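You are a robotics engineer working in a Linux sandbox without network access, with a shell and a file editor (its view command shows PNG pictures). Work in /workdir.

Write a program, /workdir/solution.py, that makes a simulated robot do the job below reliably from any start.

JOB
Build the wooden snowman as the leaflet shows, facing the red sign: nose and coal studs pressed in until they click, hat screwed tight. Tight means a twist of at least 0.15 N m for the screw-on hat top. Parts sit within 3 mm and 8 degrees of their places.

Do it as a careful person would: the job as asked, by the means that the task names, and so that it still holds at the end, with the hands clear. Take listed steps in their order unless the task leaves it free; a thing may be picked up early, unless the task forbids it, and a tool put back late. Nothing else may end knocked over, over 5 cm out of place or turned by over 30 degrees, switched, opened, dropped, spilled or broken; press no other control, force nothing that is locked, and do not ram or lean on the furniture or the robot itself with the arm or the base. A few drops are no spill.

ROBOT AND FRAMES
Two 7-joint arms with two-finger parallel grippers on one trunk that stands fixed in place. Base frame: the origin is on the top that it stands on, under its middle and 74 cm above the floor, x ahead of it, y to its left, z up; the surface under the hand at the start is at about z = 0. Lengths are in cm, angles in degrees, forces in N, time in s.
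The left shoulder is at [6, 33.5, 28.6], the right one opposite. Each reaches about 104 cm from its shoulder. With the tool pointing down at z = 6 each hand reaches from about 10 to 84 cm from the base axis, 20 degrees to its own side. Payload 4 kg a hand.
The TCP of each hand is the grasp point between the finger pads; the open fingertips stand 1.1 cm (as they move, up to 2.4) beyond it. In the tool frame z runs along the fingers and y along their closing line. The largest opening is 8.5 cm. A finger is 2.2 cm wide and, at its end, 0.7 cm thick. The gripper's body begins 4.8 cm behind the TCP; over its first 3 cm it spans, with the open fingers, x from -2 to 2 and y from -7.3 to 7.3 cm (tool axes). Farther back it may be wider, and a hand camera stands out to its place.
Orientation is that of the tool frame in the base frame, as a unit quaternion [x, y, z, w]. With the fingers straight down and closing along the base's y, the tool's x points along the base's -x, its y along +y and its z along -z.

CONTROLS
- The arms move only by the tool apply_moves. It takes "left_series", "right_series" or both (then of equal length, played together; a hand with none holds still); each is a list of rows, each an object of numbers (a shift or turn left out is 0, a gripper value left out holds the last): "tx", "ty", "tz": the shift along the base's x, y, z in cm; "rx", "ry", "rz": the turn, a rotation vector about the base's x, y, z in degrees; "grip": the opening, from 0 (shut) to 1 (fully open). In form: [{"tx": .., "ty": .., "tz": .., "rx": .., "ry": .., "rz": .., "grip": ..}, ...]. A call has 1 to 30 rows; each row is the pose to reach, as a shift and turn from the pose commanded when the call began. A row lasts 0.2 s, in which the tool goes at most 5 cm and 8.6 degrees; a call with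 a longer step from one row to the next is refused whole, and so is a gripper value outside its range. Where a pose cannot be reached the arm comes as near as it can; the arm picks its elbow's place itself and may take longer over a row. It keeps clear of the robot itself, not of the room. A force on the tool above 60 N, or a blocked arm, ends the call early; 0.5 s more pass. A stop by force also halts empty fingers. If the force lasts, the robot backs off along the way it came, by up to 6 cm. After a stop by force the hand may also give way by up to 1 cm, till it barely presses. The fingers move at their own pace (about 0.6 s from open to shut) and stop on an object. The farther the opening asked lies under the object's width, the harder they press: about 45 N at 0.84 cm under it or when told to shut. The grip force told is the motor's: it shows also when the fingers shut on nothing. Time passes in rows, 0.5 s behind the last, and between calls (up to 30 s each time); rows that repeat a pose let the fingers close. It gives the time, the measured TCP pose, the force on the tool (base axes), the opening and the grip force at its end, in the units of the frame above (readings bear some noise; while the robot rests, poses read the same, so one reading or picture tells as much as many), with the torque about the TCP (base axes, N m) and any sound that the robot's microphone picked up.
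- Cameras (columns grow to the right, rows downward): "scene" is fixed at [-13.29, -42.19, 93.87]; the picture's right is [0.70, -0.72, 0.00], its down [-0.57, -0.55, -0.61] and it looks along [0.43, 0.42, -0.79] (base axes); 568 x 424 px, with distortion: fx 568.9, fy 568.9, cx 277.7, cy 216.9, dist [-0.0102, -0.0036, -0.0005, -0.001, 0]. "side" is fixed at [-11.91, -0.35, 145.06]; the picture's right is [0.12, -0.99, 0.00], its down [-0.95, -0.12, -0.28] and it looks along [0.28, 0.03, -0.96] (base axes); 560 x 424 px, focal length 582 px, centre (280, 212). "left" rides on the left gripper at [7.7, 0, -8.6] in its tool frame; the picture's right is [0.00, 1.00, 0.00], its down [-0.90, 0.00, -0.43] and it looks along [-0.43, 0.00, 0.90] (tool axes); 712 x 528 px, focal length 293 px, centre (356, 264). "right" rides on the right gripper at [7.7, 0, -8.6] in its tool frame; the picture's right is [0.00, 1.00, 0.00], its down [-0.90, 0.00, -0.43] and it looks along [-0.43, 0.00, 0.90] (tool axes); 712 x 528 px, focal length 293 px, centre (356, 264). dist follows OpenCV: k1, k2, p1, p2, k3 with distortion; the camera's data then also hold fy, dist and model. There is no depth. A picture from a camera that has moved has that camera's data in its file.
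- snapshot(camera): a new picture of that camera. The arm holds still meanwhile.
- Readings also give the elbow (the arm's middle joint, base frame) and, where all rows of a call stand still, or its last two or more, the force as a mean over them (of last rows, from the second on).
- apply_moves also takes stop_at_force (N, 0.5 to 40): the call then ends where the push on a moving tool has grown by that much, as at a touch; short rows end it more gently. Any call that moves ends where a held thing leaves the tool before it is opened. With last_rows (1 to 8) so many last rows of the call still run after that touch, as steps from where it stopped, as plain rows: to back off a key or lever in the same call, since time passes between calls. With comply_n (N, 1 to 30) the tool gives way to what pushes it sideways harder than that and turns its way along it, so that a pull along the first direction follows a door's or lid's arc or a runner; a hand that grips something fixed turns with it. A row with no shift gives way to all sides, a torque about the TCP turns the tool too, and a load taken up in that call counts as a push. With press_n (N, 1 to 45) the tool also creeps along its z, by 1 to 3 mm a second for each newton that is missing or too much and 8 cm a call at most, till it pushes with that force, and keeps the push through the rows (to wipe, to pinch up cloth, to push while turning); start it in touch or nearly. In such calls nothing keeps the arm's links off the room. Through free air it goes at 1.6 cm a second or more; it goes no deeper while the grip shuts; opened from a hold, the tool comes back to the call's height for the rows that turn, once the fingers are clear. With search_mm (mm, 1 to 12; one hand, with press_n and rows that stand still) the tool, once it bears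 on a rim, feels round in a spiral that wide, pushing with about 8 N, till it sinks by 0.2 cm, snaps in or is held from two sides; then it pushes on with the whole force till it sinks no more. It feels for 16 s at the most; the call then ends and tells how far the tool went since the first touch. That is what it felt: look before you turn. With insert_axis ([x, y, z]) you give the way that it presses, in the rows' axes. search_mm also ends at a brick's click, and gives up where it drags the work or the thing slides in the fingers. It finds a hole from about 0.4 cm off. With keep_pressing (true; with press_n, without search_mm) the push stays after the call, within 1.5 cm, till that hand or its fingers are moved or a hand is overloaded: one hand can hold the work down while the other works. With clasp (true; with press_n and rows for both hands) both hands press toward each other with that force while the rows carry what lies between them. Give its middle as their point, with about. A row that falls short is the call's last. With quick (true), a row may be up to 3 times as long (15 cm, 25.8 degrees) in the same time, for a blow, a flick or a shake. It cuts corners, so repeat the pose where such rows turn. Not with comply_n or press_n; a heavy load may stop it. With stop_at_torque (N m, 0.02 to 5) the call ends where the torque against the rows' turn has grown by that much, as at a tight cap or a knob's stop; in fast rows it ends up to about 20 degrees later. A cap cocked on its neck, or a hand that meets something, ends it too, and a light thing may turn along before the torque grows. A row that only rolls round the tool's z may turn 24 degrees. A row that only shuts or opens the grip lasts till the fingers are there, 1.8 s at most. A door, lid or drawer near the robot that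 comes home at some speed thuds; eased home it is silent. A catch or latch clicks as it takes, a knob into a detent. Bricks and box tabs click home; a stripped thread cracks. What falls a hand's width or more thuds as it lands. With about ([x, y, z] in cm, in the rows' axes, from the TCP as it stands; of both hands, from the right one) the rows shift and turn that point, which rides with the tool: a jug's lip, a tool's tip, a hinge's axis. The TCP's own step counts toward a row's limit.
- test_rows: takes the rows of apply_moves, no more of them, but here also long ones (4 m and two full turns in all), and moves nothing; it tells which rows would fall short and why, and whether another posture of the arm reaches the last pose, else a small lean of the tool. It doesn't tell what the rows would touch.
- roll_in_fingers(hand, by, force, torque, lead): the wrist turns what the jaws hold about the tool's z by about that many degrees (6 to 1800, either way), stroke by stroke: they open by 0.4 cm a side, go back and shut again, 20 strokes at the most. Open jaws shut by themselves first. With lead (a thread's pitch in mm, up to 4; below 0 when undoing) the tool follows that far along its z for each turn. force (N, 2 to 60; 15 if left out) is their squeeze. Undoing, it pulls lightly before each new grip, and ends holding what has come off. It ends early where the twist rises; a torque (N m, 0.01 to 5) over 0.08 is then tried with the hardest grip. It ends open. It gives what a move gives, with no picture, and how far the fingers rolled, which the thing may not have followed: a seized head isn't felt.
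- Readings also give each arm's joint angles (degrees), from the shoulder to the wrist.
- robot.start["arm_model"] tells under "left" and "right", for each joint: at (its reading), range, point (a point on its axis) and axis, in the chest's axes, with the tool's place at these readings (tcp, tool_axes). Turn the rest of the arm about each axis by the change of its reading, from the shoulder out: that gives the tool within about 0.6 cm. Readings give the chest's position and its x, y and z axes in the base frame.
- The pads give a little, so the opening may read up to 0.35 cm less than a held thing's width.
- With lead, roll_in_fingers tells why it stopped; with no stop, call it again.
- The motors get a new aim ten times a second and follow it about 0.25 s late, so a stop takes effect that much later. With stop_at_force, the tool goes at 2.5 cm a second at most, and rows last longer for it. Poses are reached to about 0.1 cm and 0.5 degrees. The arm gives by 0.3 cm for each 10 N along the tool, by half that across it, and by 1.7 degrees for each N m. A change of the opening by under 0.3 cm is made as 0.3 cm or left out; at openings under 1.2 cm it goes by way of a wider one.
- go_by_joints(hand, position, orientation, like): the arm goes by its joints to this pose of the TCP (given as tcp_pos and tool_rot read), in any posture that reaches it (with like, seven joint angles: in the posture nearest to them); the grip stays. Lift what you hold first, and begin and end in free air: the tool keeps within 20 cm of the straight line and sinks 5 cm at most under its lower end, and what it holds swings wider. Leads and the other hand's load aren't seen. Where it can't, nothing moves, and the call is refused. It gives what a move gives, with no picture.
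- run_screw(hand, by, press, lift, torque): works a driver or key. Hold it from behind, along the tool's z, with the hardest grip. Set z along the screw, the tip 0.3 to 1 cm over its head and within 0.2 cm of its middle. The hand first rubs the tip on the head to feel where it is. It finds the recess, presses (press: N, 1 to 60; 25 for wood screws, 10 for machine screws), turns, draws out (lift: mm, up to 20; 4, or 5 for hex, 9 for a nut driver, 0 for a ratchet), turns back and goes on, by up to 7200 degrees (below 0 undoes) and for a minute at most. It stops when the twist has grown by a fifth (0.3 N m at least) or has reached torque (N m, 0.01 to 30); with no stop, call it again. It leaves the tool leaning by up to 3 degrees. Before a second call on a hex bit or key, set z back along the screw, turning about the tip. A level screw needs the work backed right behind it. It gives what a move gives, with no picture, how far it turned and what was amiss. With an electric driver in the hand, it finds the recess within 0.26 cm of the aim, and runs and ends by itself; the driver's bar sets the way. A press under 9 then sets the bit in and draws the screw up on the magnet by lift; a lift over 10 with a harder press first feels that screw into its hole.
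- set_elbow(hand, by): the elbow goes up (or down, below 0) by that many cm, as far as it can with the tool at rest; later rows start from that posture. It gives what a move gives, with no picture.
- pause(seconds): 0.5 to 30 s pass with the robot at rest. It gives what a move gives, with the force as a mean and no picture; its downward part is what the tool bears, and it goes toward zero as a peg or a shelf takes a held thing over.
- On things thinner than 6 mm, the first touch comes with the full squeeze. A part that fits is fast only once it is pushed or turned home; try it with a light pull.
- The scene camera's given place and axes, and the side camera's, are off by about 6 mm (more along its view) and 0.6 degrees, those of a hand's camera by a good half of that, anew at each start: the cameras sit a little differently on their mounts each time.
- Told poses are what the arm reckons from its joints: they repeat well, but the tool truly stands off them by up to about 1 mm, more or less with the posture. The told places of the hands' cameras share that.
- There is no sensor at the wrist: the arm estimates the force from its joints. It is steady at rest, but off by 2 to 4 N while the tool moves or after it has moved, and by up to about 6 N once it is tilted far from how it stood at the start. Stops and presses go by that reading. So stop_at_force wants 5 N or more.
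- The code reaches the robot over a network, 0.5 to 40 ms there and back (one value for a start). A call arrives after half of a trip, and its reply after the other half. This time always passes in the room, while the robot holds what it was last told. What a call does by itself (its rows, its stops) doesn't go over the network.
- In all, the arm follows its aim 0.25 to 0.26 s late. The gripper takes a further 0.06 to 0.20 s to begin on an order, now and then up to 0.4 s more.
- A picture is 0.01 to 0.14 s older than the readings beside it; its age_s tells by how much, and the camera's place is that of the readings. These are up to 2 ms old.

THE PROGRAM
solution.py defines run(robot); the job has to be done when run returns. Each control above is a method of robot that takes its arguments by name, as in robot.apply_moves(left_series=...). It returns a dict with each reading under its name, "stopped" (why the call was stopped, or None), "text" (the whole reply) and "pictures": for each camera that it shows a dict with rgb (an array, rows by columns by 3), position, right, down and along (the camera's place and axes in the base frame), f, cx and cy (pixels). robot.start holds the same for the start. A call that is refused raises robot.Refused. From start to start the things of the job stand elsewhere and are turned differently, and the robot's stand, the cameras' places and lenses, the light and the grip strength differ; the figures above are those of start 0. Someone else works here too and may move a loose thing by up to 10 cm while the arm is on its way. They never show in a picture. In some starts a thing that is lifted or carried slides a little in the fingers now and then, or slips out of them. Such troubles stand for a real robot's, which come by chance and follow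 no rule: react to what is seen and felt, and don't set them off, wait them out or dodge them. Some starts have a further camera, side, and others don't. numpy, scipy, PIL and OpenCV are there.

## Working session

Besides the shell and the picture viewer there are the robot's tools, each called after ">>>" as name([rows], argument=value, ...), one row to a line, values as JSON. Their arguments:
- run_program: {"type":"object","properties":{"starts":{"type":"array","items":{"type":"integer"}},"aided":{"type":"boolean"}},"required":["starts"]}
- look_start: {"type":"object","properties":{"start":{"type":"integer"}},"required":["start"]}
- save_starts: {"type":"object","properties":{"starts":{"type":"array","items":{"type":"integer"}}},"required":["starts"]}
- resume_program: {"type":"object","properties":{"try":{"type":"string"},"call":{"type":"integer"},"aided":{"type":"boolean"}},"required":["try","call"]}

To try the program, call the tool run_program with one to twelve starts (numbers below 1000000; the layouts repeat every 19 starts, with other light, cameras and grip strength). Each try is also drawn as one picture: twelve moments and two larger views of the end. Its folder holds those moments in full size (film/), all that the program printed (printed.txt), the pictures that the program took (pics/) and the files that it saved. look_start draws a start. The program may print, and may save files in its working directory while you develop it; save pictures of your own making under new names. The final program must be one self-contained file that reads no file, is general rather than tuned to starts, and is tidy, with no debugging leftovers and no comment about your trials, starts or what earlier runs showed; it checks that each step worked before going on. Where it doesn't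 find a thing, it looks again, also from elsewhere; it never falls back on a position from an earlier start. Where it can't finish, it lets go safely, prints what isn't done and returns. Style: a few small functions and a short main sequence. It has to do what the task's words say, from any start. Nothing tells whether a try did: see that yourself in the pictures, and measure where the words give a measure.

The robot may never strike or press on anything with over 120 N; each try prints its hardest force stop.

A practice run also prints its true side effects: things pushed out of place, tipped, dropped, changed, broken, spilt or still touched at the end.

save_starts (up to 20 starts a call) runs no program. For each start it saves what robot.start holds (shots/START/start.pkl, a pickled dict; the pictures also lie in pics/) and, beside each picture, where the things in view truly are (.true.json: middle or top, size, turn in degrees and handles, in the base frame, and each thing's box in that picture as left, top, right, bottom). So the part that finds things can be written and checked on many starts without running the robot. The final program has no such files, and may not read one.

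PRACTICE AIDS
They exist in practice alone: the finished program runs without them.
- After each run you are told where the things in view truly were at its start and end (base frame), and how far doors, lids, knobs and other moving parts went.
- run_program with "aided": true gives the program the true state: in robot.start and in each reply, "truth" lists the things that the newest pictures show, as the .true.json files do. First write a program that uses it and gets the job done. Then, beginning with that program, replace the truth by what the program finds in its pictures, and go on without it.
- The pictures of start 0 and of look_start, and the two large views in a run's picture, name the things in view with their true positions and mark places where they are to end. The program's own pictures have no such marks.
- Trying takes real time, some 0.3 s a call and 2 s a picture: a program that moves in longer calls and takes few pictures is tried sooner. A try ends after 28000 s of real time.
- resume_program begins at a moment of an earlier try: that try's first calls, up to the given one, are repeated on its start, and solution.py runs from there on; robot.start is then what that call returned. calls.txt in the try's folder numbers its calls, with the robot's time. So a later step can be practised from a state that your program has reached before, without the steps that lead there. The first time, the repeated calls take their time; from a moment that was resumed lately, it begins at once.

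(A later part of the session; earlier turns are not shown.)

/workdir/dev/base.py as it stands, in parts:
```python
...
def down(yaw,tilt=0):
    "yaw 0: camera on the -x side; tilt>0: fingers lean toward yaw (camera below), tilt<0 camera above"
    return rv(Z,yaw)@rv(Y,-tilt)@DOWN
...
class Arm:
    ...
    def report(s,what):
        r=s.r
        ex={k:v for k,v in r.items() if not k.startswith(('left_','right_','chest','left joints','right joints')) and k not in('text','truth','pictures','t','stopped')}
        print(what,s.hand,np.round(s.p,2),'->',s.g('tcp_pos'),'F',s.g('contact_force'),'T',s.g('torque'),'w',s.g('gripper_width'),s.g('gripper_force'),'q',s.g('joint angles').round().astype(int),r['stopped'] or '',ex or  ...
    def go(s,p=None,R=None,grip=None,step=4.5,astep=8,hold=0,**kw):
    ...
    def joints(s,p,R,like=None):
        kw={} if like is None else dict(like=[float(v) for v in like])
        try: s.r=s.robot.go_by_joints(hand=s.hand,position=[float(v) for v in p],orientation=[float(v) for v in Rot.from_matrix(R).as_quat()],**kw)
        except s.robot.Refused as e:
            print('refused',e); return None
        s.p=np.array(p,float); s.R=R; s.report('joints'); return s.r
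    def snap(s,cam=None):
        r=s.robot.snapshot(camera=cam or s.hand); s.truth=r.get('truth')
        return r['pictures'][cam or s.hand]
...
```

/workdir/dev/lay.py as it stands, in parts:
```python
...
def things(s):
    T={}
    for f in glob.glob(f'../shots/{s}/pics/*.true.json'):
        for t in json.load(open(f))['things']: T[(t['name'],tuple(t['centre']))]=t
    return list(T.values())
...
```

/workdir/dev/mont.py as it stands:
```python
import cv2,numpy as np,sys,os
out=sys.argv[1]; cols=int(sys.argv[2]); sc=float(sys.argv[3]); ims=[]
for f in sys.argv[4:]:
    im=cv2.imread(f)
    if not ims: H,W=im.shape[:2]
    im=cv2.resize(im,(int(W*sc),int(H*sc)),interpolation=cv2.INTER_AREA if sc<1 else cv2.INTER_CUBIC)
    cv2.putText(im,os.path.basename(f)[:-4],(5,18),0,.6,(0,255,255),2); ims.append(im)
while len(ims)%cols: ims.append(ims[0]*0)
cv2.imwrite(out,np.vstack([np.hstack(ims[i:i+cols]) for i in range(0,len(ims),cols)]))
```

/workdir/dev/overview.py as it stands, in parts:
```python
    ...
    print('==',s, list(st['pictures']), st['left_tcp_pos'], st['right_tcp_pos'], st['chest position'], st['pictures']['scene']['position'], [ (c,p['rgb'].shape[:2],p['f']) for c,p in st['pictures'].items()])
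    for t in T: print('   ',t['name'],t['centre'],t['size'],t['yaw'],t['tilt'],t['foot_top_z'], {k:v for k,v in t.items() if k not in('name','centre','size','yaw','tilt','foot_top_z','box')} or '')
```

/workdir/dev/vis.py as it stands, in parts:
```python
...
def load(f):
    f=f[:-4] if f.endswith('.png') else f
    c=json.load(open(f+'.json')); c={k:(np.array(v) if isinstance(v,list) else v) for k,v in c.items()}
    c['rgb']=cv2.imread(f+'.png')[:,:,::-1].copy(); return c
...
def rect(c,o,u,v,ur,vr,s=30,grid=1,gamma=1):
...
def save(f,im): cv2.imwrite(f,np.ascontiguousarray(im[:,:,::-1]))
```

View /workdir/dev/m.png

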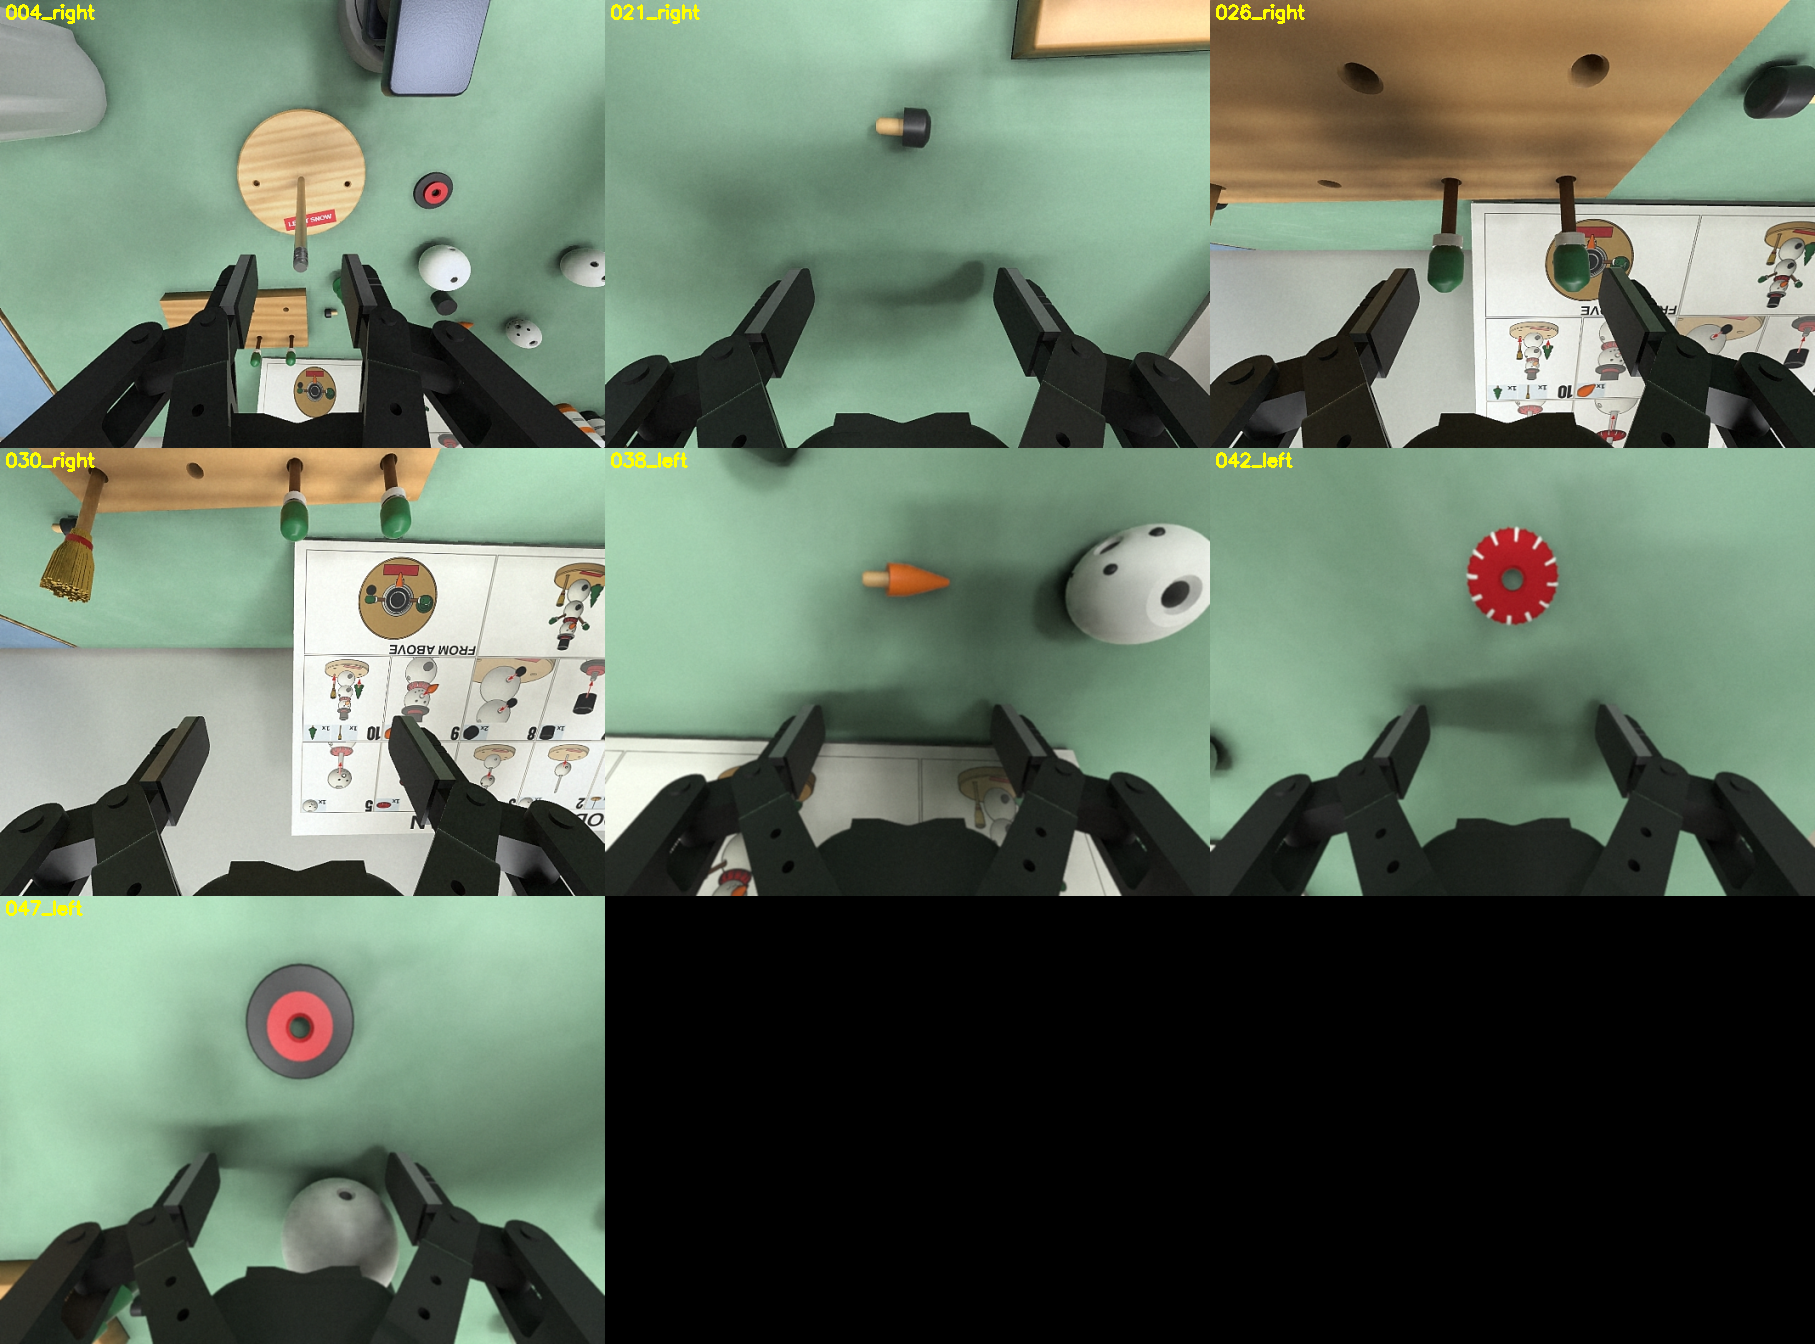

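```bash
cd /workdir; cat dev/base.py > solution.py; cat >> solution.py <<'E'
def run(robot):
    L=Arm(robot,'left'); Rr=Arm(robot,'right')
    Rr.go([35,-40,35])
    L.go([35,25,40])
    t=time.time()
    L.joints([20,22,35],down(-90,50))
    print(L.r['text'])
    L.snap()
    L.joints([12,18,30],down(-100,30)); L.snap()
    L.joints([25,10,35],down(180,0)); L.snap()
    L.joints([30,0,40],down(180,40)); L.snap()
    L.joints([30,35,40],down(90,30)); L.snap()
    L.joints([15,50,40],down(150,30)); L.snap()
    L.joints([30,30,40],down(0,-30)); L.snap()
    Rr.joints([25,-20,40],down(90,40)); Rr.snap()
    Rr.joints([15,-10,35],down(0,0)); Rr.snap()
    print(robot.test_rows(right_series=[dict(tx=-8,ty=8,tz=-20)])['text'])
    print(robot.test_rows(right_series=[dict(tx=0,ty=0,tz=-40)])['text'])
    print(robot.test_rows(right_series=[dict(tx=-8,ty=-15,tz=-30)])['text'])
E
```

```text
(no output)
```

>>> run_program(starts=[6])

```text
start 6: the program ran to its end; ended at 59 s after 23 calls; force stops 0; side effects: none; picture: runs/006_start6/film.png
truly, at the start (base frame, cm): snowman stand middle [6.8, 16.1, 9.3], turned -153.0 degrees; big snowball middle [17.1, 32.0, 2.7], turned -55.0 degrees; middle snowball middle [14.6, 46.1, 2.3], turned -89.0 degrees; snowman head middle [33.6, 31.0, 1.9], turned -46.0 degrees; knitted scarf ring middle [39.2, 41.5, 0.5], turned 19.0 degrees; top hat brim middle [8.7, -2.7, 0.6], turned -71.0 degrees; twig arm middle [33.7, 4.5, 3.5], turned 2.0 degrees; twig arm middle [33.8, -0.5, 3.5], turned 2.0 degrees; little fir tree middle [27.5, 23.8, 3.6], turned 161.0 degrees; toy broom middle [34.2, -11.5, 4.8], turned -88.0 degrees; screw-on hat top middle [20.4, -4.1, 1.2], turned 84.0 degrees; carrot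 nose middle [21.8, 14.2, 0.6], turned 136.0 degrees; coal stud middle [32.8, 24.4, 0.7], turned 53.0 degrees; coal stud middle [31.2, 12.6, 0.7], turned 61.0 degrees; wood paint pot middle [58.5, 58.6, 3.1], turned -65.0 degrees; wood paint pot middle [61.0, 64.8, 3.1], turned -90.0 degrees
truly, at the end (base frame, cm): snowman stand middle [6.8, 16.1, 9.3], turned -153.0 degrees; big snowball middle [17.1, 32.0, 2.7], turned -55.0 degrees; middle snowball middle [14.6, 46.1, 2.3], turned -89.0 degrees; snowman head middle [33.6, 31.0, 1.9], turned -46.0 degrees; knitted scarf ring middle [39.2, 41.5, 0.5], turned 19.0 degrees; top hat brim middle [8.7, -2.7, 0.6], turned -71.0 degrees; twig arm middle [33.7, 4.5, 3.5], turned 2.0 degrees; twig arm middle [33.8, -0.5, 3.5], turned 2.0 degrees; little fir tree middle [27.5, 23.8, 3.6], turned 161.0 degrees; toy broom middle [34.2, -11.5, 4.8], turned -88.0 degrees; screw-on hat top middle [20.4, -4.1, 1.2], turned 84.0 degrees; carrot nose middle [21.8, 14.2, 0.6], turned 136.0 degrees; coal stud middle [32.8, 24.4, 0.7], turned 53.0 degrees; coal stud middle [31.2, 12.6, 0.7], turned 61.0 degrees; peg board middle [31.1, -3.6, 0.9], turned -88.0 degrees; snowman leaflet middle [54.3, 13.5, 13.3], turned -88.0 degrees
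5]  
go left [35. 25. 40.] -> [34.98 24.91 40.02] F [ 1.8 -0.4 -1.3] T [-0.06  0.41  0.09] w 8.53 0.1 q [  98   23  117   93  -21   97 -162]  
joints left [20. 22. 35.] -> [19.98 21.99 35.01] F [ 0.6 -0.5 -0.6] T [-0.23  0.08  0.07] w 8.53 0.2 q [ 28 -25  48 132 -30  82 -66]  
t: 14.1
left_tcp_pos: [19.98, 21.99, 35.01]
left_tool_rot: [0.641, 0.641, -0.298, 0.3]
left_contact_force: [0.6, -0.5, -0.6]
left_torque: [-0.23, 0.08, 0.07]
left_gripper_width: 8.53
left_gripper_force: 0.2
left_joint angles: [27.8, -24.7, 47.6, 131.5, -30.2, 81.9, -66.5]
left_elbow: [-8.79, 41.7, 66.99]
right_tcp_pos: [35.01, -39.97, 34.99]
right_tool_rot: [0.003, 1.0, 0.002, 0.001]
right_contact_force: [1.2, 2.0, 0.2]
right_torque: [-0.56, 0.24, 0.01]
right_gripper_width: 8.53
right_gripper_force: 0.0
right_joint angles: [72.9, -15.1, 70.7, 101.9, 14.2, 83.4, 175.2]
right_elbow: [3.9, -43.2, 69.41]
chest position: [0.0, -0.01, 28.57]
chest axes: [[1.0, 0.0, 0.0], [0.0, 1.0, 0.0], [0.0, 0.0, 1.0]]
joints left [12. 18. 30.] -> [11.96 18.   30.03] F [ 1.5 -0.3 -1.2] T [-0.26  0.31  0.04] w 8.53 0.1 q [ 36 -34  14 136 -22  71 -98]  
joints left [25. 10. 35.] -> [24.98  9.97 34.96] F [ 1.  -0.6 -0.2] T [0.14 0.14 0.09] w 8.53 0.1 q [ 54  -2   4 101   0  81 -50]  
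joints left [30.  0. 40.] -> [30.    0.   40.01] F [ 1.9 -0.2 -0.8] T [-0.23  0.33  0.1 ] w 8.53 0.0 q [ 18  40 -45  55  -8 116 -63]  
joints left [30. 35. 40.] -> [29.97 34.98 40.03] F [3.1 0.5 0.3] T [-0.09  0.34  0.43] w 8.53 0.1 q [ 12  -5 -15 101  25  97  63]  
joints left [15. 50. 40.] -> [14.97 49.99 40.  ] F [ 3.  -1.5  1.1] T [0.1  0.36 0.16] w 8.53 0.1 q [-11 -10  10 106  25 103  52]  
joints left [30. 30. 40.] -> [30.   29.98 39.99] F [ 1.8  0.1 -1.7] T [-0.21  0.44  0.15] w 8.53 0.1 q [-44  29 -79  83  11 116 143]  
joints right [ 25. -20.  40.] -> [ 25.04 -19.97  40.03] F [3.1 0.7 1.5] T [-0.35  0.45  0.18] w 8.53 0.1 q [-10 -15   7 115 -36  92 -71]  
joints right [ 15. -10.  35.] -> [15.02 -9.98 34.98] F [ 0.4  1.7 -0.6] T [-0.25 -0.01  0.09] w 8.53 0.0 q [108 -12  32 107   6  83 102]  
right hand would fall short: row 1 (row 1: the arm would meet the robot's body; short by 0.7 cm and 0.0 degrees; no clear posture reaches the last pose from here; it does with the tool turned by [-11.0, 11.0, 0.0] degrees about the base axes)
every row is in reach
right hand would fall short: row 1 (row 1: joint 4 at its end (1 is at the shoulder); short by 14.2 cm and 0.0 degrees; no clear posture reaches the last pose from here)
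```

```bash
cd /workdir; R=runs/006_start6; cat $R/calls.txt | tr '\n' ';'; python3 dev/mont.py dev/m.png 3 0.7 $(ls $R/pics/*.png | grep -v 000_ | grep -v scene)
```

```text
1 4.3 s apply_moves;2 8.6 s apply_moves;3 14.1 s go_by_joints;4 14.1 s snapshot;5 16.4 s go_by_joints;6 16.4 s snapshot;7 19.5 s go_by_joints;8 19.5 s snapshot;9 22.5 s go_by_joints;10 22.5 s snapshot;11 29.5 s go_by_joints;12 29.5 s snapshot;13 31.6 s go_by_joints;14 31.6 s snapshot;15 36.9 s go_by_joints;16 36.9 s snapshot;17 49.9 s go_by_joints;18 49.9 s snapshot;19 59.2 s go_by_joints;20 59.3 s snapshot;21 59.3 s test_rows;22 59.3 s test_rows;23 59.3 s test_rows;
```

View /workdir/dev/m.png

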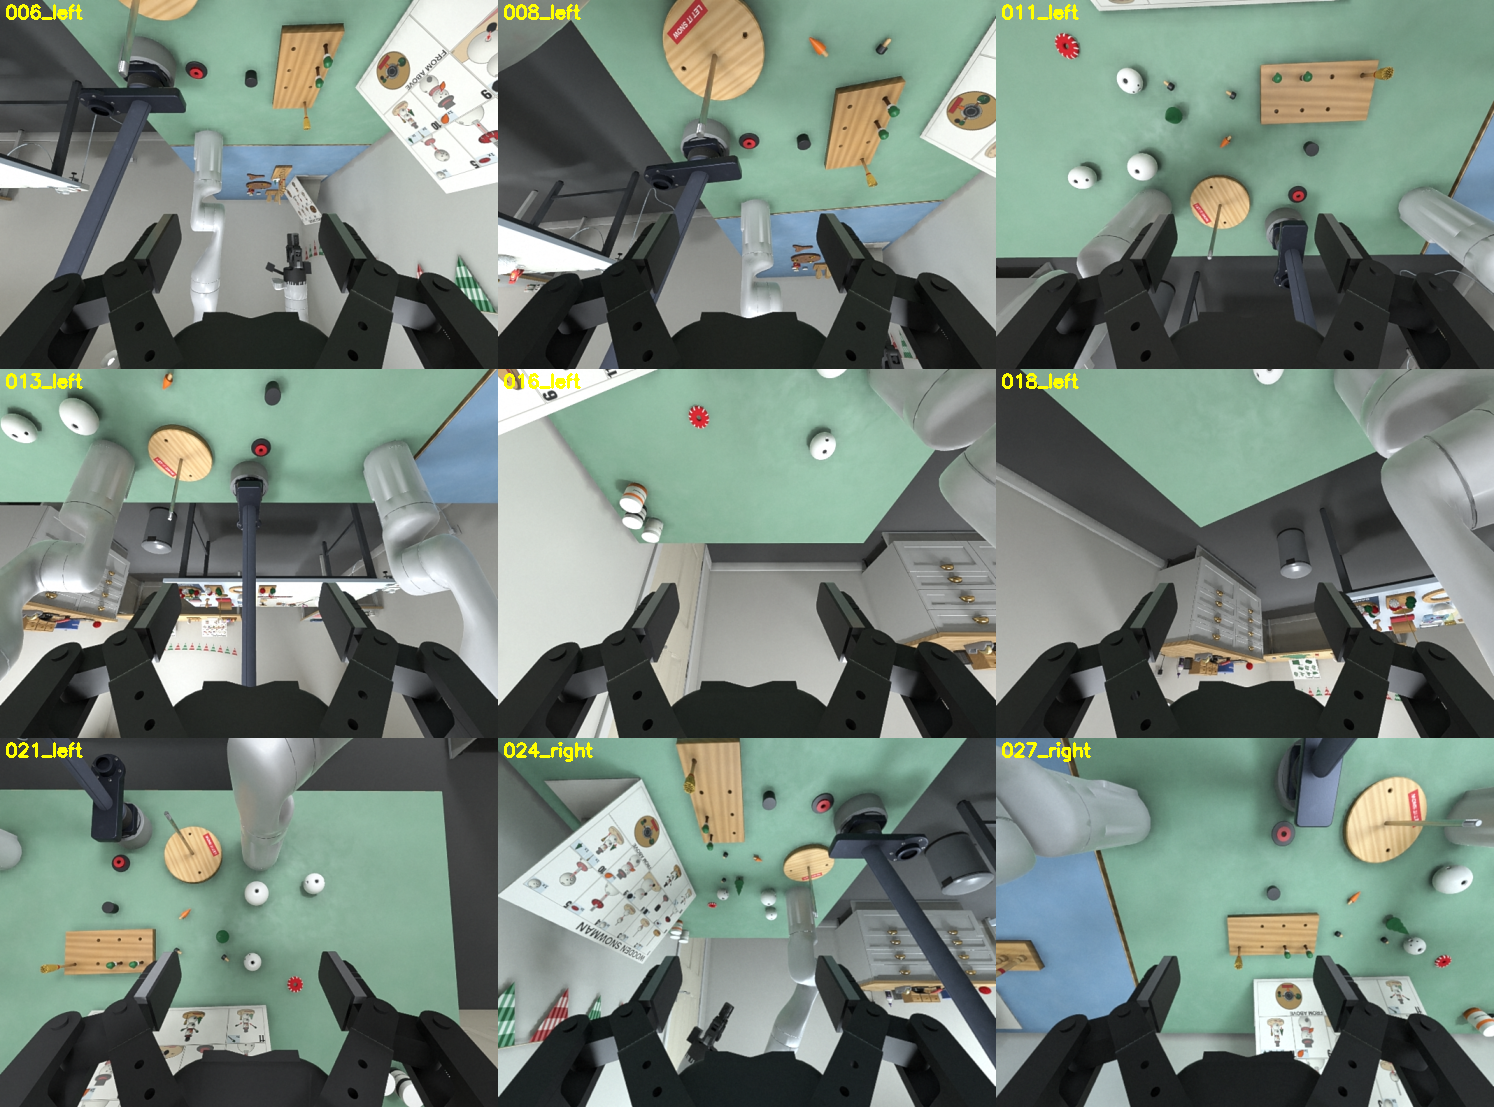

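```bash
cd /workdir/dev; cat > t.py <<'E'
from vis import *
R='../runs/006_start6/pics/'
a=[rect(load(R+'006_left'),[0,0,0],[1,0,0],[0,0,1],(-18,14),(-2,36),18,gamma=.6),rect(load(R+'021_left'),[0,0,11.5],[0,1,0],[1,0,0],(-10,10),(-20,18),18,gamma=.6),rect(load(R+'011_left'),[6,33,0],[0,1,0],[1,0,0],(-10,10),(-20,18),18,gamma=.6)]
save('m.png',np.hstack(a))
E
python3 t.py
```

```text
(no output)
```

View /workdir/dev/m.png

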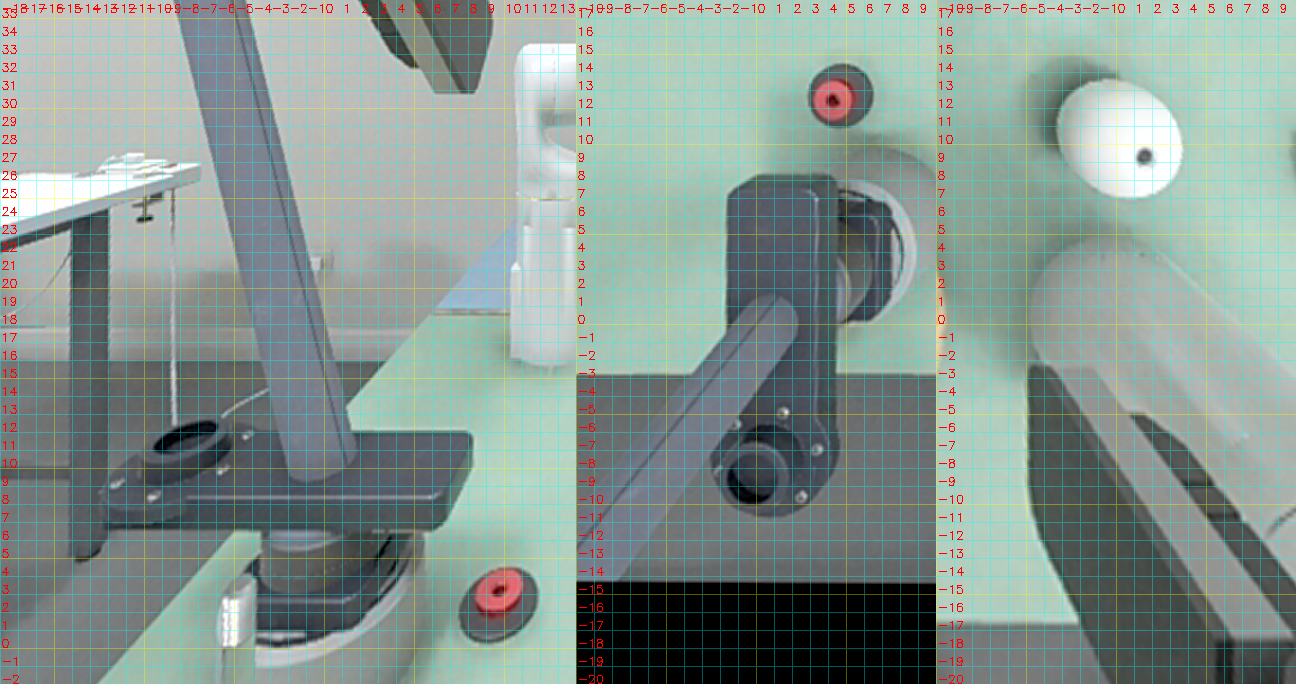

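```bash
cd /workdir/dev; cat > t.py <<'E'
from vis import *
R='../runs/005_start0/pics/'
def hv(a): return np.array([np.cos(np.radians(a)),np.sin(np.radians(a)),0])
Z=[0,0,1]
a=[rect(load(R+'021_right'),[45.8,-32.2,.7],hv(86),hv(176),(-2.5,2.5),(-2.5,2.5),80,.5),
rect(load(R+'038_left'),[39.4,17.3,.6],hv(86),hv(176),(-2.5,2.5),(-2.5,2.5),80,.5),
rect(load(R+'047_left'),[17.3,7.6,1.1],hv(86),hv(176),(-2.5,2.5),(-2.5,2.5),80,.5),
rect(load(R+'042_left'),[30.4,44.7,.9],hv(86),hv(176),(-2.5,2.5),(-2.5,2.5),80,.5)]
b=[rect(load(R+'026_right'),[40.4,-14.9,0],hv(90),Z,(-2,2),(0,10),60,.5),rect(load(R+'030_right'),[41,-25.9,0],hv(90),Z,(-2,2),(0,10),60,.5),
rect(load('../runs/003_start0/pics/058_left'),[30.2,-2.5,0],hv(0),Z,(-2,2),(0,10),60,.5),
rect(load('../runs/003_start0/pics/054_left'),[15.4,-8.4,1.6],hv(12),hv(102),(-7.5,7.5),(-7.5,7.5),40,1)]
b=np.hstack(b); b=np.hstack([b,np.zeros((600,1600-b.shape[1],3),np.uint8)])
save('m.png',np.vstack([np.hstack(a),b]))
E
python3 t.py
```

```text
(no output)
```

View /workdir/dev/m.png

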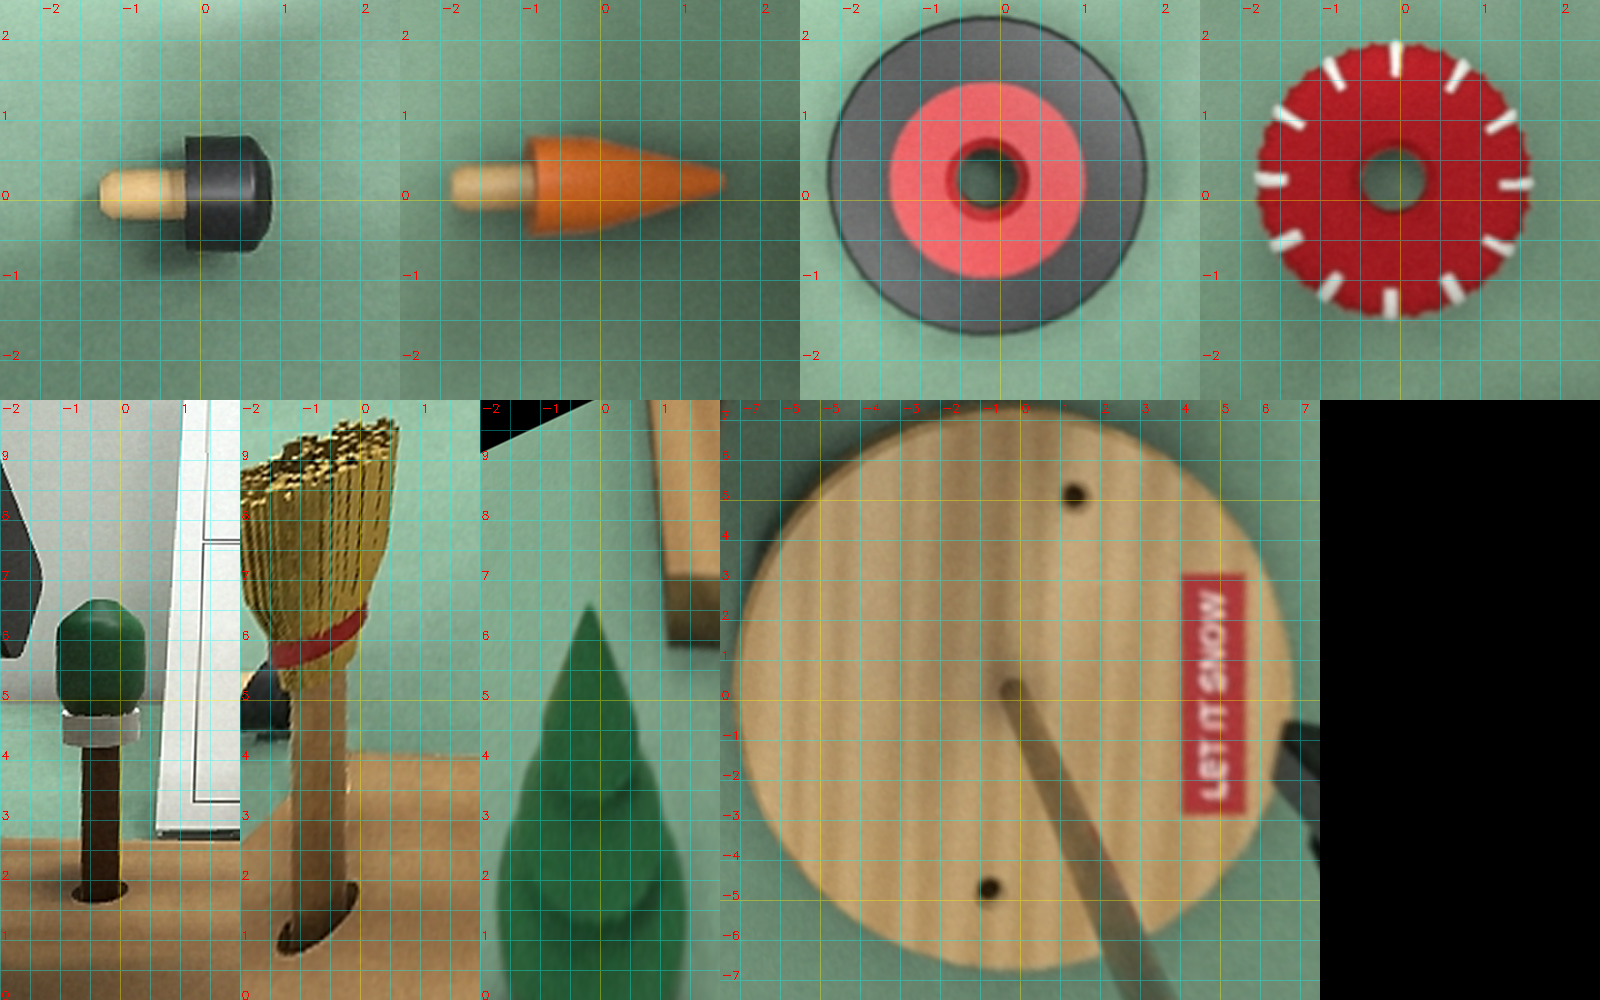

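```bash
cd /workdir/dev; cat > core0.py <<'E'
import numpy as np, pickle, time
from scipy.spatial.transform import Rotation
np.set_printoptions(precision=2,suppress=True,linewidth=200)
X, Y, Z = np.eye(3)
norm = np.linalg.norm
def unit(v):
    v = np.asarray(v, float); return v / (norm(v, axis=-1, keepdims=True) + 1e-12)
def shift(*v):
    T = np.eye(4); T[:3, 3] = v[0] if len(v) == 1 else v; return T
def turn(axis, deg):
    T = np.eye(4); T[:3, :3] = Rotation.from_rotvec(unit(axis) * deg, degrees=True).as_matrix(); return T
def apply(T, P): return np.asarray(P) @ T[:3, :3].T + T[:3, 3]
inv = np.linalg.inv
DOWN = turn(Y, 180)
def lean(yaw, tilt): return turn(Z, yaw) @ turn(Y, -tilt) @ DOWN
def tip(w): return np.sqrt(5.715**2 - (w / 2 - .49)**2) - 3.25
def chain(a, b, r, gap=None):
    n = int(norm(np.subtract(b, a)) / (gap or r)) + 2
    return np.c_[np.linspace(a, b, n), np.full(n, r)]
def placed(T, S): return np.c_[apply(T, S[:, :3]), S[:, 3]]
def hand_boxes(w):
    t, h = tip(w), w / 2
    out = max(6.2, h + 3.1)
    F = [(0, h + .38, t - 1.9, 1.1, .38, 1.9, 0), (0, h + 1.05, t - 2.2, 1.0, .35, 1.6, 0),
         (0, h + 1.7, t - 4.35, 1.7, 1.4, .95, 0), (0, (h + 3.1 + out) / 4 + h / 4 + .15, t - 5.9, 2, (h + 3.1 + out) / 4 - h / 4 - .15, .9, 0)]
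    B = [(x, s * y, *rest) for x, y, *rest in F for s in (1, -1)]
    B += [(0, 0, -7.2, 2, out, 2.4, 0), (0, 0, -18, 0, 0, 7, 3.9), (8.1, 0, -9.6, .6, .4, .6, 1.1), (5.4, 0, -11, 1.5, 0, .4, .5),
          (5.8, 0, -14.6, 1.2, 3.5, .5, 1.2), (-4.2, 0, -9.85, 1.1, 1.6, 1.85, 0), (0, 0, -31, 0, 0, 0, 5.7)]
    return np.array(B, float)
def hand_gap(tools, w, world):
    "room between the hand and world, per tool and box"
    B = hand_boxes(w); R, p = tools[:, :3, :3], tools[:, :3, 3]
    gap = R[:, 2] @ B[:, :3].T + p[:, 2:] - abs(R[:, 2]) @ B[:, 3:6].T - B[:, 6]
    P = ((world[None, :, :3] - p[:, None]) @ R).astype(np.float32)
    for i, b in enumerate(B.astype(np.float32)):
        d = np.maximum(abs(P - b[:3]) - b[3:6], 0)
        gap[:, i] = np.minimum(gap[:, i], (np.sqrt((d * d).sum(-1)) - world[:, 3]).min(1) - b[6])
    return gap
SIDE = dict(left=1, right=-1)
UPPER, FORE, HAND = 42.1, 31.4, 31.0
def shoulder(hand): return np.array([6, 33 * SIDE[hand], 28.6])
def zyz(M, flip):
    s = np.where(flip, -1., 1.)
    return np.degrees(np.stack([np.arctan2(s * M[..., 1, 2], s * M[..., 0, 2]), s * np.arccos(np.clip(M[..., 2, 2], -1, 1)), np.arctan2(s * M[..., 2, 1], -s * M[..., 2, 0])], -1))
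def posture(hand, tools, swivel, flip):
    R = tools[..., :3, :3]; S = shoulder(hand)
    W = tools[..., :3, 3] - HAND * R[..., 2]
    d = norm(W - S, axis=-1, keepdims=True); n = (W - S) / d
    c = np.clip((UPPER**2 + d * d - FORE**2) / (2 * UPPER * d), -1, .9999)
    u = unit(Z - n[..., 2:] * n); a = np.radians(swivel)
    e1 = c * n + np.sqrt(1 - c * c) * (np.cos(a) * u + np.sin(a) * np.cross(n, u))
    E = S + UPPER * e1; e2 = unit(W - E); y = unit(np.cross(e1, e2))
    F3 = np.stack([np.cross(y, e1), y, e1], -1); F4 = np.stack([np.cross(y, e2), y, e2], -2)
    q = np.concatenate([zyz(F3, F3[..., 2, 0] > 0), np.degrees(np.arccos((e1 * e2).sum(-1, keepdims=True))), zyz(F4 @ R * [-1, -1, 1], flip)], -1)
    s = SIDE[hand]
    return q * [-s, 1, s, 1, s, 1, s], E, W
def forward(hand, q):
    s = SIDE[hand]; a = np.array(q) * [-s, 1, s, 1, s, 1, s]
    T = shift(shoulder(hand)) @ turn(Z, a[0]) @ turn(Y, a[1]) @ turn(Z, a[2]) @ shift(0, 0, UPPER); E = T[:3, 3]
    T = T @ turn(Y, a[3]) @ shift(0, 0, FORE); W = T[:3, 3]
    return T @ turn(Z, a[4]) @ turn(Y, a[5]) @ turn(Z, a[6] + 180) @ shift(0, 0, HAND), E, W
def link_gap(A, B, world):
    D = (B - A)[..., None, :]; V = world[:, :3] - A[..., None, :]
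    t = np.clip((V * D).sum(-1) / (D * D).sum(-1), 0, 1)
    return (norm(V - t[..., None] * D, axis=-1) - world[:, 3]).min(-1)
LIMIT = np.array([172, 90, 175, 145, 175, 117, 175])
def best_postures(hand, paths, world, now):
    "paths: N x K x 4 x 4 ; returns margin (deg), cost, q at the first pose"
    best = np.full(len(paths), -1e9); Q = np.zeros((len(paths), 7)); M = np.full(len(paths), -99.)
    for swivel in (0, -15, 15, -30, 30, -45, 45, -60, 60):
        for flip in (False, True):
            q, E, W = posture(hand, paths, swivel, flip)
            if not flip: room = np.minimum(link_gap(E, W, world) - 4.5, link_gap(0 * E + shoulder(hand), E, world) - 5).min(1)
            m = np.minimum.reduce([((LIMIT - abs(q)) * [2, 1, 9, 2.5, 1, 1.5, 1]).min((1, 2)), (q[..., 3].min(1) - 25), 2 * (abs(q[..., 5]).min(1) - 8),
                                   120 - abs(np.diff(q[..., 4:], axis=1)).max((1, 2)), 5 * (room - 2)])
            val = np.minimum(m, 25) - .05 * abs(swivel) - .01 * abs(q[:, 0] - now) @ [1, 1, 1, 1, 2, 3, .5]
            k = val > best; best[k] = val[k]; Q[k] = q[k, 0]; M[k] = m[k]
    return M, best, Q
POST = np.vstack([[[0, 0, 1.5, 5.6], [0, 0, 6, 4.8]], chain([-.5, 0, 10], [-18, 0, 83], 2.3)] + [chain([-11, y, 9.4], [6.3, y, 9.4], 1.2) for y in (-1.6, 0, 1.6)])
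def column(hand, top=28.6): return chain(shoulder(hand) * [1, 1, 0], shoulder(hand) * [1, 1, 0] + [0, 0, top], 5.1, 3)
def slab(T, a, b, r, gap):
    u, v = np.meshgrid(np.linspace(r - a, a - r, int(2 * a / gap) + 1), np.linspace(r - b, b - r, int(2 * b / gap) + 1))
    return placed(T, np.c_[u.ravel(), v.ravel(), 0 * u.ravel(), 0 * u.ravel() + r * 1.1])
def lathe(profile):
    S = []
    z = np.arange(profile[0][0] + .25, profile[-1][0] - .1, .4)
    for h in z:
        r = np.interp(h, *np.array(profile).T)
        if r < .6: S.append([0, 0, h, r + .03])
        else: S += [[(r - .3) * np.cos(a), (r - .3) * np.sin(a), h, .36] for a in np.linspace(0, 2 * np.pi, int(r * 9), endpoint=False)]
    return np.array(S)
def ballshape(r, h): return np.array([[0, 0, h / 2, r]])
BODY = dict(big=ballshape(2.85, 5.4), middle=ballshape(2.45, 4.5), head=ballshape(2.05, 3.7), scarf=lathe([(0, 1.7), (.9, 1.7)]), brim=lathe([(0, 2.05), (.4, 2.05), (.41, 1.2), (1.1, 1.2)]),
    hat=np.array([[0, 0, .7, 1.4], [0, 0, 1.7, 1.4]]), stud=np.array([[0, 0, .3, .3], [0, 0, .7, .3], [0, 0, 1.45, .75]]), nose=np.array([[0, 0, .3, .3], [0, 0, .7, .3], [0, 0, 1.6, .66], [0, 0, 2.4, .5], [0, 0, 3.2, .35]]),
    tree=np.array([[0, 0, .4, .4], [0, 0, 2.4, 1.55], [0, 0, 3.8, 1.2], [0, 0, 5.2, .9], [0, 0, 6.5, .5]]),
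    twig=np.vstack([chain([0, 0, .3], [0, 0, 4], .32, .5), chain([0, 0, 4.5], [0, 0, 5.4], .72)]), broom=np.vstack([chain([0, 0, .3], [0, 0, 5], .32, .5), chain([0, 0, 5.8], [0, 0, 8.2], .9)]))
_d = slab(shift(0, 0, .8), 7.2, 7.2, .8, 1.2)
BODY['stand'] = np.vstack([_d[norm(_d[:, :2], axis=1) < 6.2], [[6.3 * np.cos(a), 6.3 * np.sin(a), .8, .9] for a in np.linspace(0, 6.28, 36)], chain([0, 0, 2], [0, 0, 18.3], .42, .5)])
BODY['board'] = slab(shift(0, 0, .9), 10.6, 5.3, .9, 1.5)
BODY['leaflet'] = np.vstack([slab(shift(0, -2.9, 13.3) @ turn(X, 63) @ shift(0, 0, -1.3), 21.5, 15.5, 1.5, 2.2), chain([-16, 3, 5], [16, 3, 5], 6)])
class Arm:
    def __init__(s, robot, hand):
        s.robot, s.hand, s.r = robot, hand, robot.start; s.T = s.pose(); s.quiet=False
    def g(s, k): return np.array(s.r[s.hand + '_' + k])
    def pose(s):
        T = shift(s.g('tcp_pos')); T[:3, :3] = Rotation.from_quat(s.g('tool_rot')).as_matrix(); return T
    def body(s):
        T, E, W = forward(s.hand, s.g('joint angles'))
        return np.vstack([chain(shoulder(s.hand), E, 5.2, 4), chain(E, W, 5, 4), chain(W, T[:3, 3], 5.5, 4), placed(T, np.array([[7, 0, -11, 4], [0, 4, -4, 4], [0, -4, -4, 4]]))])
    def report(s, what, T=None):
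        r = s.r
        ex = {k: v for k, v in r.items() if not k.startswith(('left_', 'right_', 'chest', 'left joints', 'right joints')) and k not in ('text', 'truth', 'pictures', 't', 'stopped')}
        log(f"[{CALLS[0]}]",what, s.hand[0], s.g('tcp_pos'), 'd', s.g('tcp_pos') - (s.T if T is None else T)[:3, 3], 'F', s.g('contact_force'), 'T', s.g('torque'), 'w', s.g('gripper_width'), s.g('gripper_force'), s.g('joint angles').round().astype(int), r['stopped'] or '', ex or '')
    def rows(s, T, step=4.5, astep=8):
        d = T[:3, 3] - s.T[:3, 3]; w = Rotation.from_matrix(T[:3, :3] @ s.T[:3, :3].T).as_rotvec(degrees=True)
        n = min(28, int(max(norm(d) / step, norm(w) / astep)) + 1)
        return [dict(zip(('tx', 'ty', 'tz', 'rx', 'ry', 'rz'), (np.r_[d, w] * i / n).tolist())) for i in range(1, n + 1)]
    def go(s, T=None, w=None, step=4.5, astep=8, hold=0, **kw):
        T = s.T if T is None else T
        rows = s.rows(T, step, astep)
        if w is not None: rows = [dict(r, grip=float(np.clip(w / 8.5, 0, 1))) for r in rows]
        CALLS[0]+=1
        s.r = s.robot.apply_moves(**{s.hand + '_series': rows + rows[-1:] * hold}, **kw)
        s.T = T; s.report('go')
        if s.r['stopped'] or 'out of reach' in s.r['text'] or 'press_n' in kw: s.T = s.pose()
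        return s.r
    def by(s, d, **kw): return s.go(shift(np.array(d,float)) @ s.T, **kw)
    def joints(s, T, like=None):
        kw = {} if like is None else dict(like=[float(v) for v in like])
        CALLS[0]+=1
        try: s.r = s.robot.go_by_joints(hand=s.hand, position=T[:3, 3].tolist(), orientation=Rotation.from_matrix(T[:3, :3]).as_quat().tolist(), **kw)
        except s.robot.Refused as e:
            log('refused', e); return None
        s.T = T; s.report('joints like %s' % (None if like is None else np.round(like).astype(int))); return s.r
    def snap(s, cam=None):
        CALLS[0]+=1
        r = s.robot.snapshot(camera=cam or s.hand); s.truth = r.get('truth'); log(f"[{CALLS[0]}] snap",cam or s.hand)
        return r['pictures'][cam or s.hand]
CALLS=[0]
LOG=[]
def log(*a):
    open('log.txt','a').write(' '.join(str(x) for x in a)+'\n')
NAMES = {'snowman stand': 'stand', 'big snowball': 'big', 'middle snowball': 'middle', 'snowman head': 'head', 'knitted scarf ring': 'scarf', 'top hat brim': 'brim', 'twig arm': 'twig', 'little fir tree': 'tree', 'toy broom': 'broom', 'screw-on hat top': 'hat', 'carrot nose': 'nose', 'coal stud': 'stud', 'peg board': 'board', 'snowman leaflet': 'leaflet'}
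def true_poses(truth):
    P = {}
    for t in truth:
        n = NAMES.get(t['name'])
        if not n: continue
        c = np.array(t['centre'], float); a = t['yaw']
        if n in ('stand', 'big', 'middle', 'head'): T = shift(c[0], c[1], t['foot_top_z'][0]) @ turn(Z, a - 90)
        elif n == 'stud': T = shift(c) @ turn(Z, a + 180) @ turn(Y, 180 - t['tilt']) @ shift(0, 0, -1)
        elif n == 'nose': T = shift(c) @ turn(Z, a) @ turn(Y, t['tilt']) @ shift(0, 0, -1.8)
        else: T = shift(c[0], c[1], t['foot_top_z'][0]) @ turn(Z, a)
        if n in ('stud', 'twig'): n += '2' if n + '1' in P else '1'
        P[n] = T
    return P
def kind(n): return n.rstrip('12')
def show_truth(r, *names):
    for t in r['truth']:
        if NAMES.get(t['name']) in names: log('   truth', t['name'], t['centre'], 'yaw', t['yaw'], 'tilt', t['tilt'], t['foot_top_z'], {k:v for k,v in t.items() if k not in('name','centre','size','yaw','tilt','foot_top_z','box')} or '')
SAFE = 32
def raised(T, z=SAFE): return shift(0, 0, max(0, z - T[2, 3])) @ T
class Cell:
    def __init__(s, robot, poses):
        s.robot = robot; s.arms = {h: Arm(robot, h) for h in SIDE}; s.poses = poses
    def other(s, arm): return s.arms['left' if arm.hand == 'right' else 'right']
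    def parked(s, hand):
        T = shift(10, 62 * SIDE[hand], 38) @ lean(-90 * SIDE[hand], 0)
        return T, best_postures(hand, np.array([[T, T]]), POST, s.arms[hand].g('joint angles'))[2][0]
    def park(s, arm):
        T, q = s.parked(arm.hand)
        if norm(arm.T[:3, 3] - T[:3, 3]) > 1:
            if arm.T[2, 3] < SAFE - 1: arm.go(raised(arm.T))
            arm.joints(T, q)
    def world(s, arm, skip=()):
        o = s.other(arm); T, E, W = forward(o.hand, s.parked(o.hand)[1])
        return np.vstack([POST, column('left'), column('right'), chain(shoulder(o.hand), E, 5.2, 4), chain(E, W, 5, 4), chain(W, T[:3, 3], 6, 4)] + [placed(T, BODY[kind(n)]) for n, T in s.poses.items() if n not in skip])
    def rate(s, arm, tools, widths, back=np.zeros(3), skip=()):
        "tools reached by coming down from SAFE, then along -back"
        world = s.world(arm, skip); tools = np.array(tools)
        near = world[norm(world[:, :2] - tools[0, :2, 3], axis=1) < 42]
        ends = shift(back) @ tools
        paths = np.stack([np.array([raised(T) for T in ends])] + [shift(0, 0, h) @ ends for h in (12, 8, 5, 2.5, 1)] + [ends, shift(back * .66) @ tools, shift(back * .33) @ tools, tools], 1)
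        room = np.full(len(tools), 9.)
        for k in range(paths.shape[1] - 1, -1, -1):
            for w in widths:
                ok = room > 0
                if ok.any(): room[ok] = np.minimum(room[ok], (hand_gap(paths[ok, k], w, near) * np.r_[8, 8, 3, 3, np.ones(11)]).min(1))
        score = np.full(len(tools), -99.); Q = np.zeros((len(tools), 7)); ok = room > .2
        if ok.any():
            big = world[(world[:, 2] + world[:, 3] > 12) & (norm(world[:, :2] - shoulder(arm.hand)[:2], axis=1) > 1)]
            M, val, Q[ok] = best_postures(arm.hand, paths[ok][:, [0, 1, 3, 6, 9]], big, arm.g('joint angles'))
            score[ok] = np.where(M > 4, np.minimum(room[ok], 2) + val / 15, -50)
        return score, Q
    def travel(s, arm, T, q):
        s.park(s.other(arm))
        if arm.T[2, 3] < SAFE - 1: arm.go(raised(arm.T))
        if not arm.joints(raised(T), q): arm.joints(raised(T))
def grasp(yaw, tilt, height, width, depth, across=0):
    "tool pose in the part frame: the point at height on the axis lies depth inside the fingertips"
    return shift(0, 0, height) @ lean(yaw, tilt) @ shift(-across, 0, depth - tip(width))
E
cat > t.py <<'E'
from core0 import *
import lay
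for s in (0,6):
    st=pickle.load(open(f'../shots/{s}/start.pkl','rb'))
    for h in SIDE:
        T,E,W=forward(h,st[h+'_joint angles']); print(T[:3,3],st[h+'_tcp_pos'],Rotation.from_matrix(T[:3,:3]).as_quat(),E,st[h+'_elbow'])
        print(st[h+'_joint angles'], posture(h,T,20,False)[0], forward(h,posture(h,T,20,True)[0])[0][:3].ravel())
class Fake:
    start=pickle.load(open(f'../shots/2/start.pkl','rb'))
c=Cell(Fake,true_poses(lay.things(2)))
for h in SIDE:
  for tilt in (42,-57):
    t=time.time(); sc,Q=c.rate(c.arms[h],[c.poses['big']@grasp(a,tilt,2.7,5.7,1.4) for a in range(0,360,20)],[7.5],skip=['big']); print(h,tilt,sc.round(1),time.time()-t)
    sc,Q=c.rate(c.arms[h],[c.poses['stand']@shift(0,0,1.6)@grasp(a,tilt,2.7,5.7,1.4) for a in range(0,360,20)],[5.7,7.5],skip=['big']); print('    ',sc.round(1))
E
python3 t.py
```

```text
[44.23 14.85 30.82] [43.52, 14.89, 31.11] [-0.  1.  0. -0.] [19.64 33.17 68.43] [19.2, 33.79, 68.49]
[-0.7, 18.9, -36.5, 87.0, 11.4, 77.9, 143.2] [ 58.89  21.19  48.12  87.   -15.86  78.95 170.28] [-1.   -0.   -0.   44.23 -0.    1.    0.   14.85  0.    0.   -1.   30.82]
[ 41.7  -22.02  27.95] [40.39, -21.95, 28.4] [-0.  1.  0. -0.] [ 18.97 -41.85  67.66] [17.9, -42.29, 67.9]
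[-34.3, 21.9, -70.5, 99.6, 21.4, 73.9, 139.0] [-28.81  17.85 -60.03  99.6   16.15  71.97 144.92] [ -1.    -0.    -0.    41.7   -0.     1.     0.   -22.02   0.     0.    -1.    27.95]
[49.72 57.21 27.24] [50.37, 57.36, 26.89] [-0.  1. -0.  0.] [27.17 36.32 64.84] [27.39, 37.02, 64.61]
[-8.9, 30.6, 34.2, 76.6, -17.1, 77.8, -137.2] [  -8.42   30.77   35.09   76.6   -17.58   77.92 -136.81] [-1.   -0.    0.   49.72 -0.    1.   -0.   57.21 -0.   -0.   -1.   27.24]
[37.24  5.56 31.1 ] [37.24, 5.67, 31.15] [ 0.  1.  0. -0.] [ 17.35 -18.37  66.41] [17.79, -18.71, 66.39]
[52.2, 26.1, 2.3, 71.8, -1.3, 82.1, 129.9] [ 30.35  29.17 -35.57  71.8   16.29  83.95 115.79] [-1.    0.   -0.   37.24  0.    1.    0.    5.56  0.    0.   -1.   31.1 ]
left 42 [  3.4   2.6   3.3 -50.  -50.  -99.  -99.  -99.  -50.  -50.  -50.  -99.  -99.    2.3   3.1   2.7 -99.    3. ] 0.10201621055603027
     [  2.6   2.8   2.9   2.8   2.3 -50.  -50.  -50.    1.9   2.9   1.9   2.9   2.6   1.5 -50.  -50.  -50.  -50. ]
left -57 [-50.  -50.  -99.  -99.    2.4   2.4 -50.  -99.    2.6   3.3   3.4   3.4   2.6 -50.  -50.  -99.  -99.  -50. ] 0.08225822448730469
     [-99.    2.8   2.7   2.4 -50.  -50.  -50.  -50.  -99.  -99.  -50.    3.2   2.9   2.1 -50.  -50.  -50.  -50. ]
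right 42 [  3.5   1.5 -50.  -50.  -50.  -99.  -99.  -99.  -99.    3.1   2.1 -99.  -99.    1.3   3.4   2.8 -99.    3.1] 0.0815432071685791
     [  1.6 -50.  -50.  -50.  -50.    1.8   2.7   2.8   2.8   2.7   0.5 -50.  -50.    1.9   2.9   2.9   2.9   2.8]
right -57 [  2.1 -50.  -99.  -99.  -50.    2.1   2.6 -99.    3.    3.1 -50.  -50.  -50.  -50.  -50.  -99.  -99.  -50. ] 0.08595037460327148
     [-99.  -50.  -50.  -50.  -50.    2.8   3.1   2.4 -99.  -99.  -50.  -50.  -50.  -50.  -50.    2.    2.7   2. ]
```

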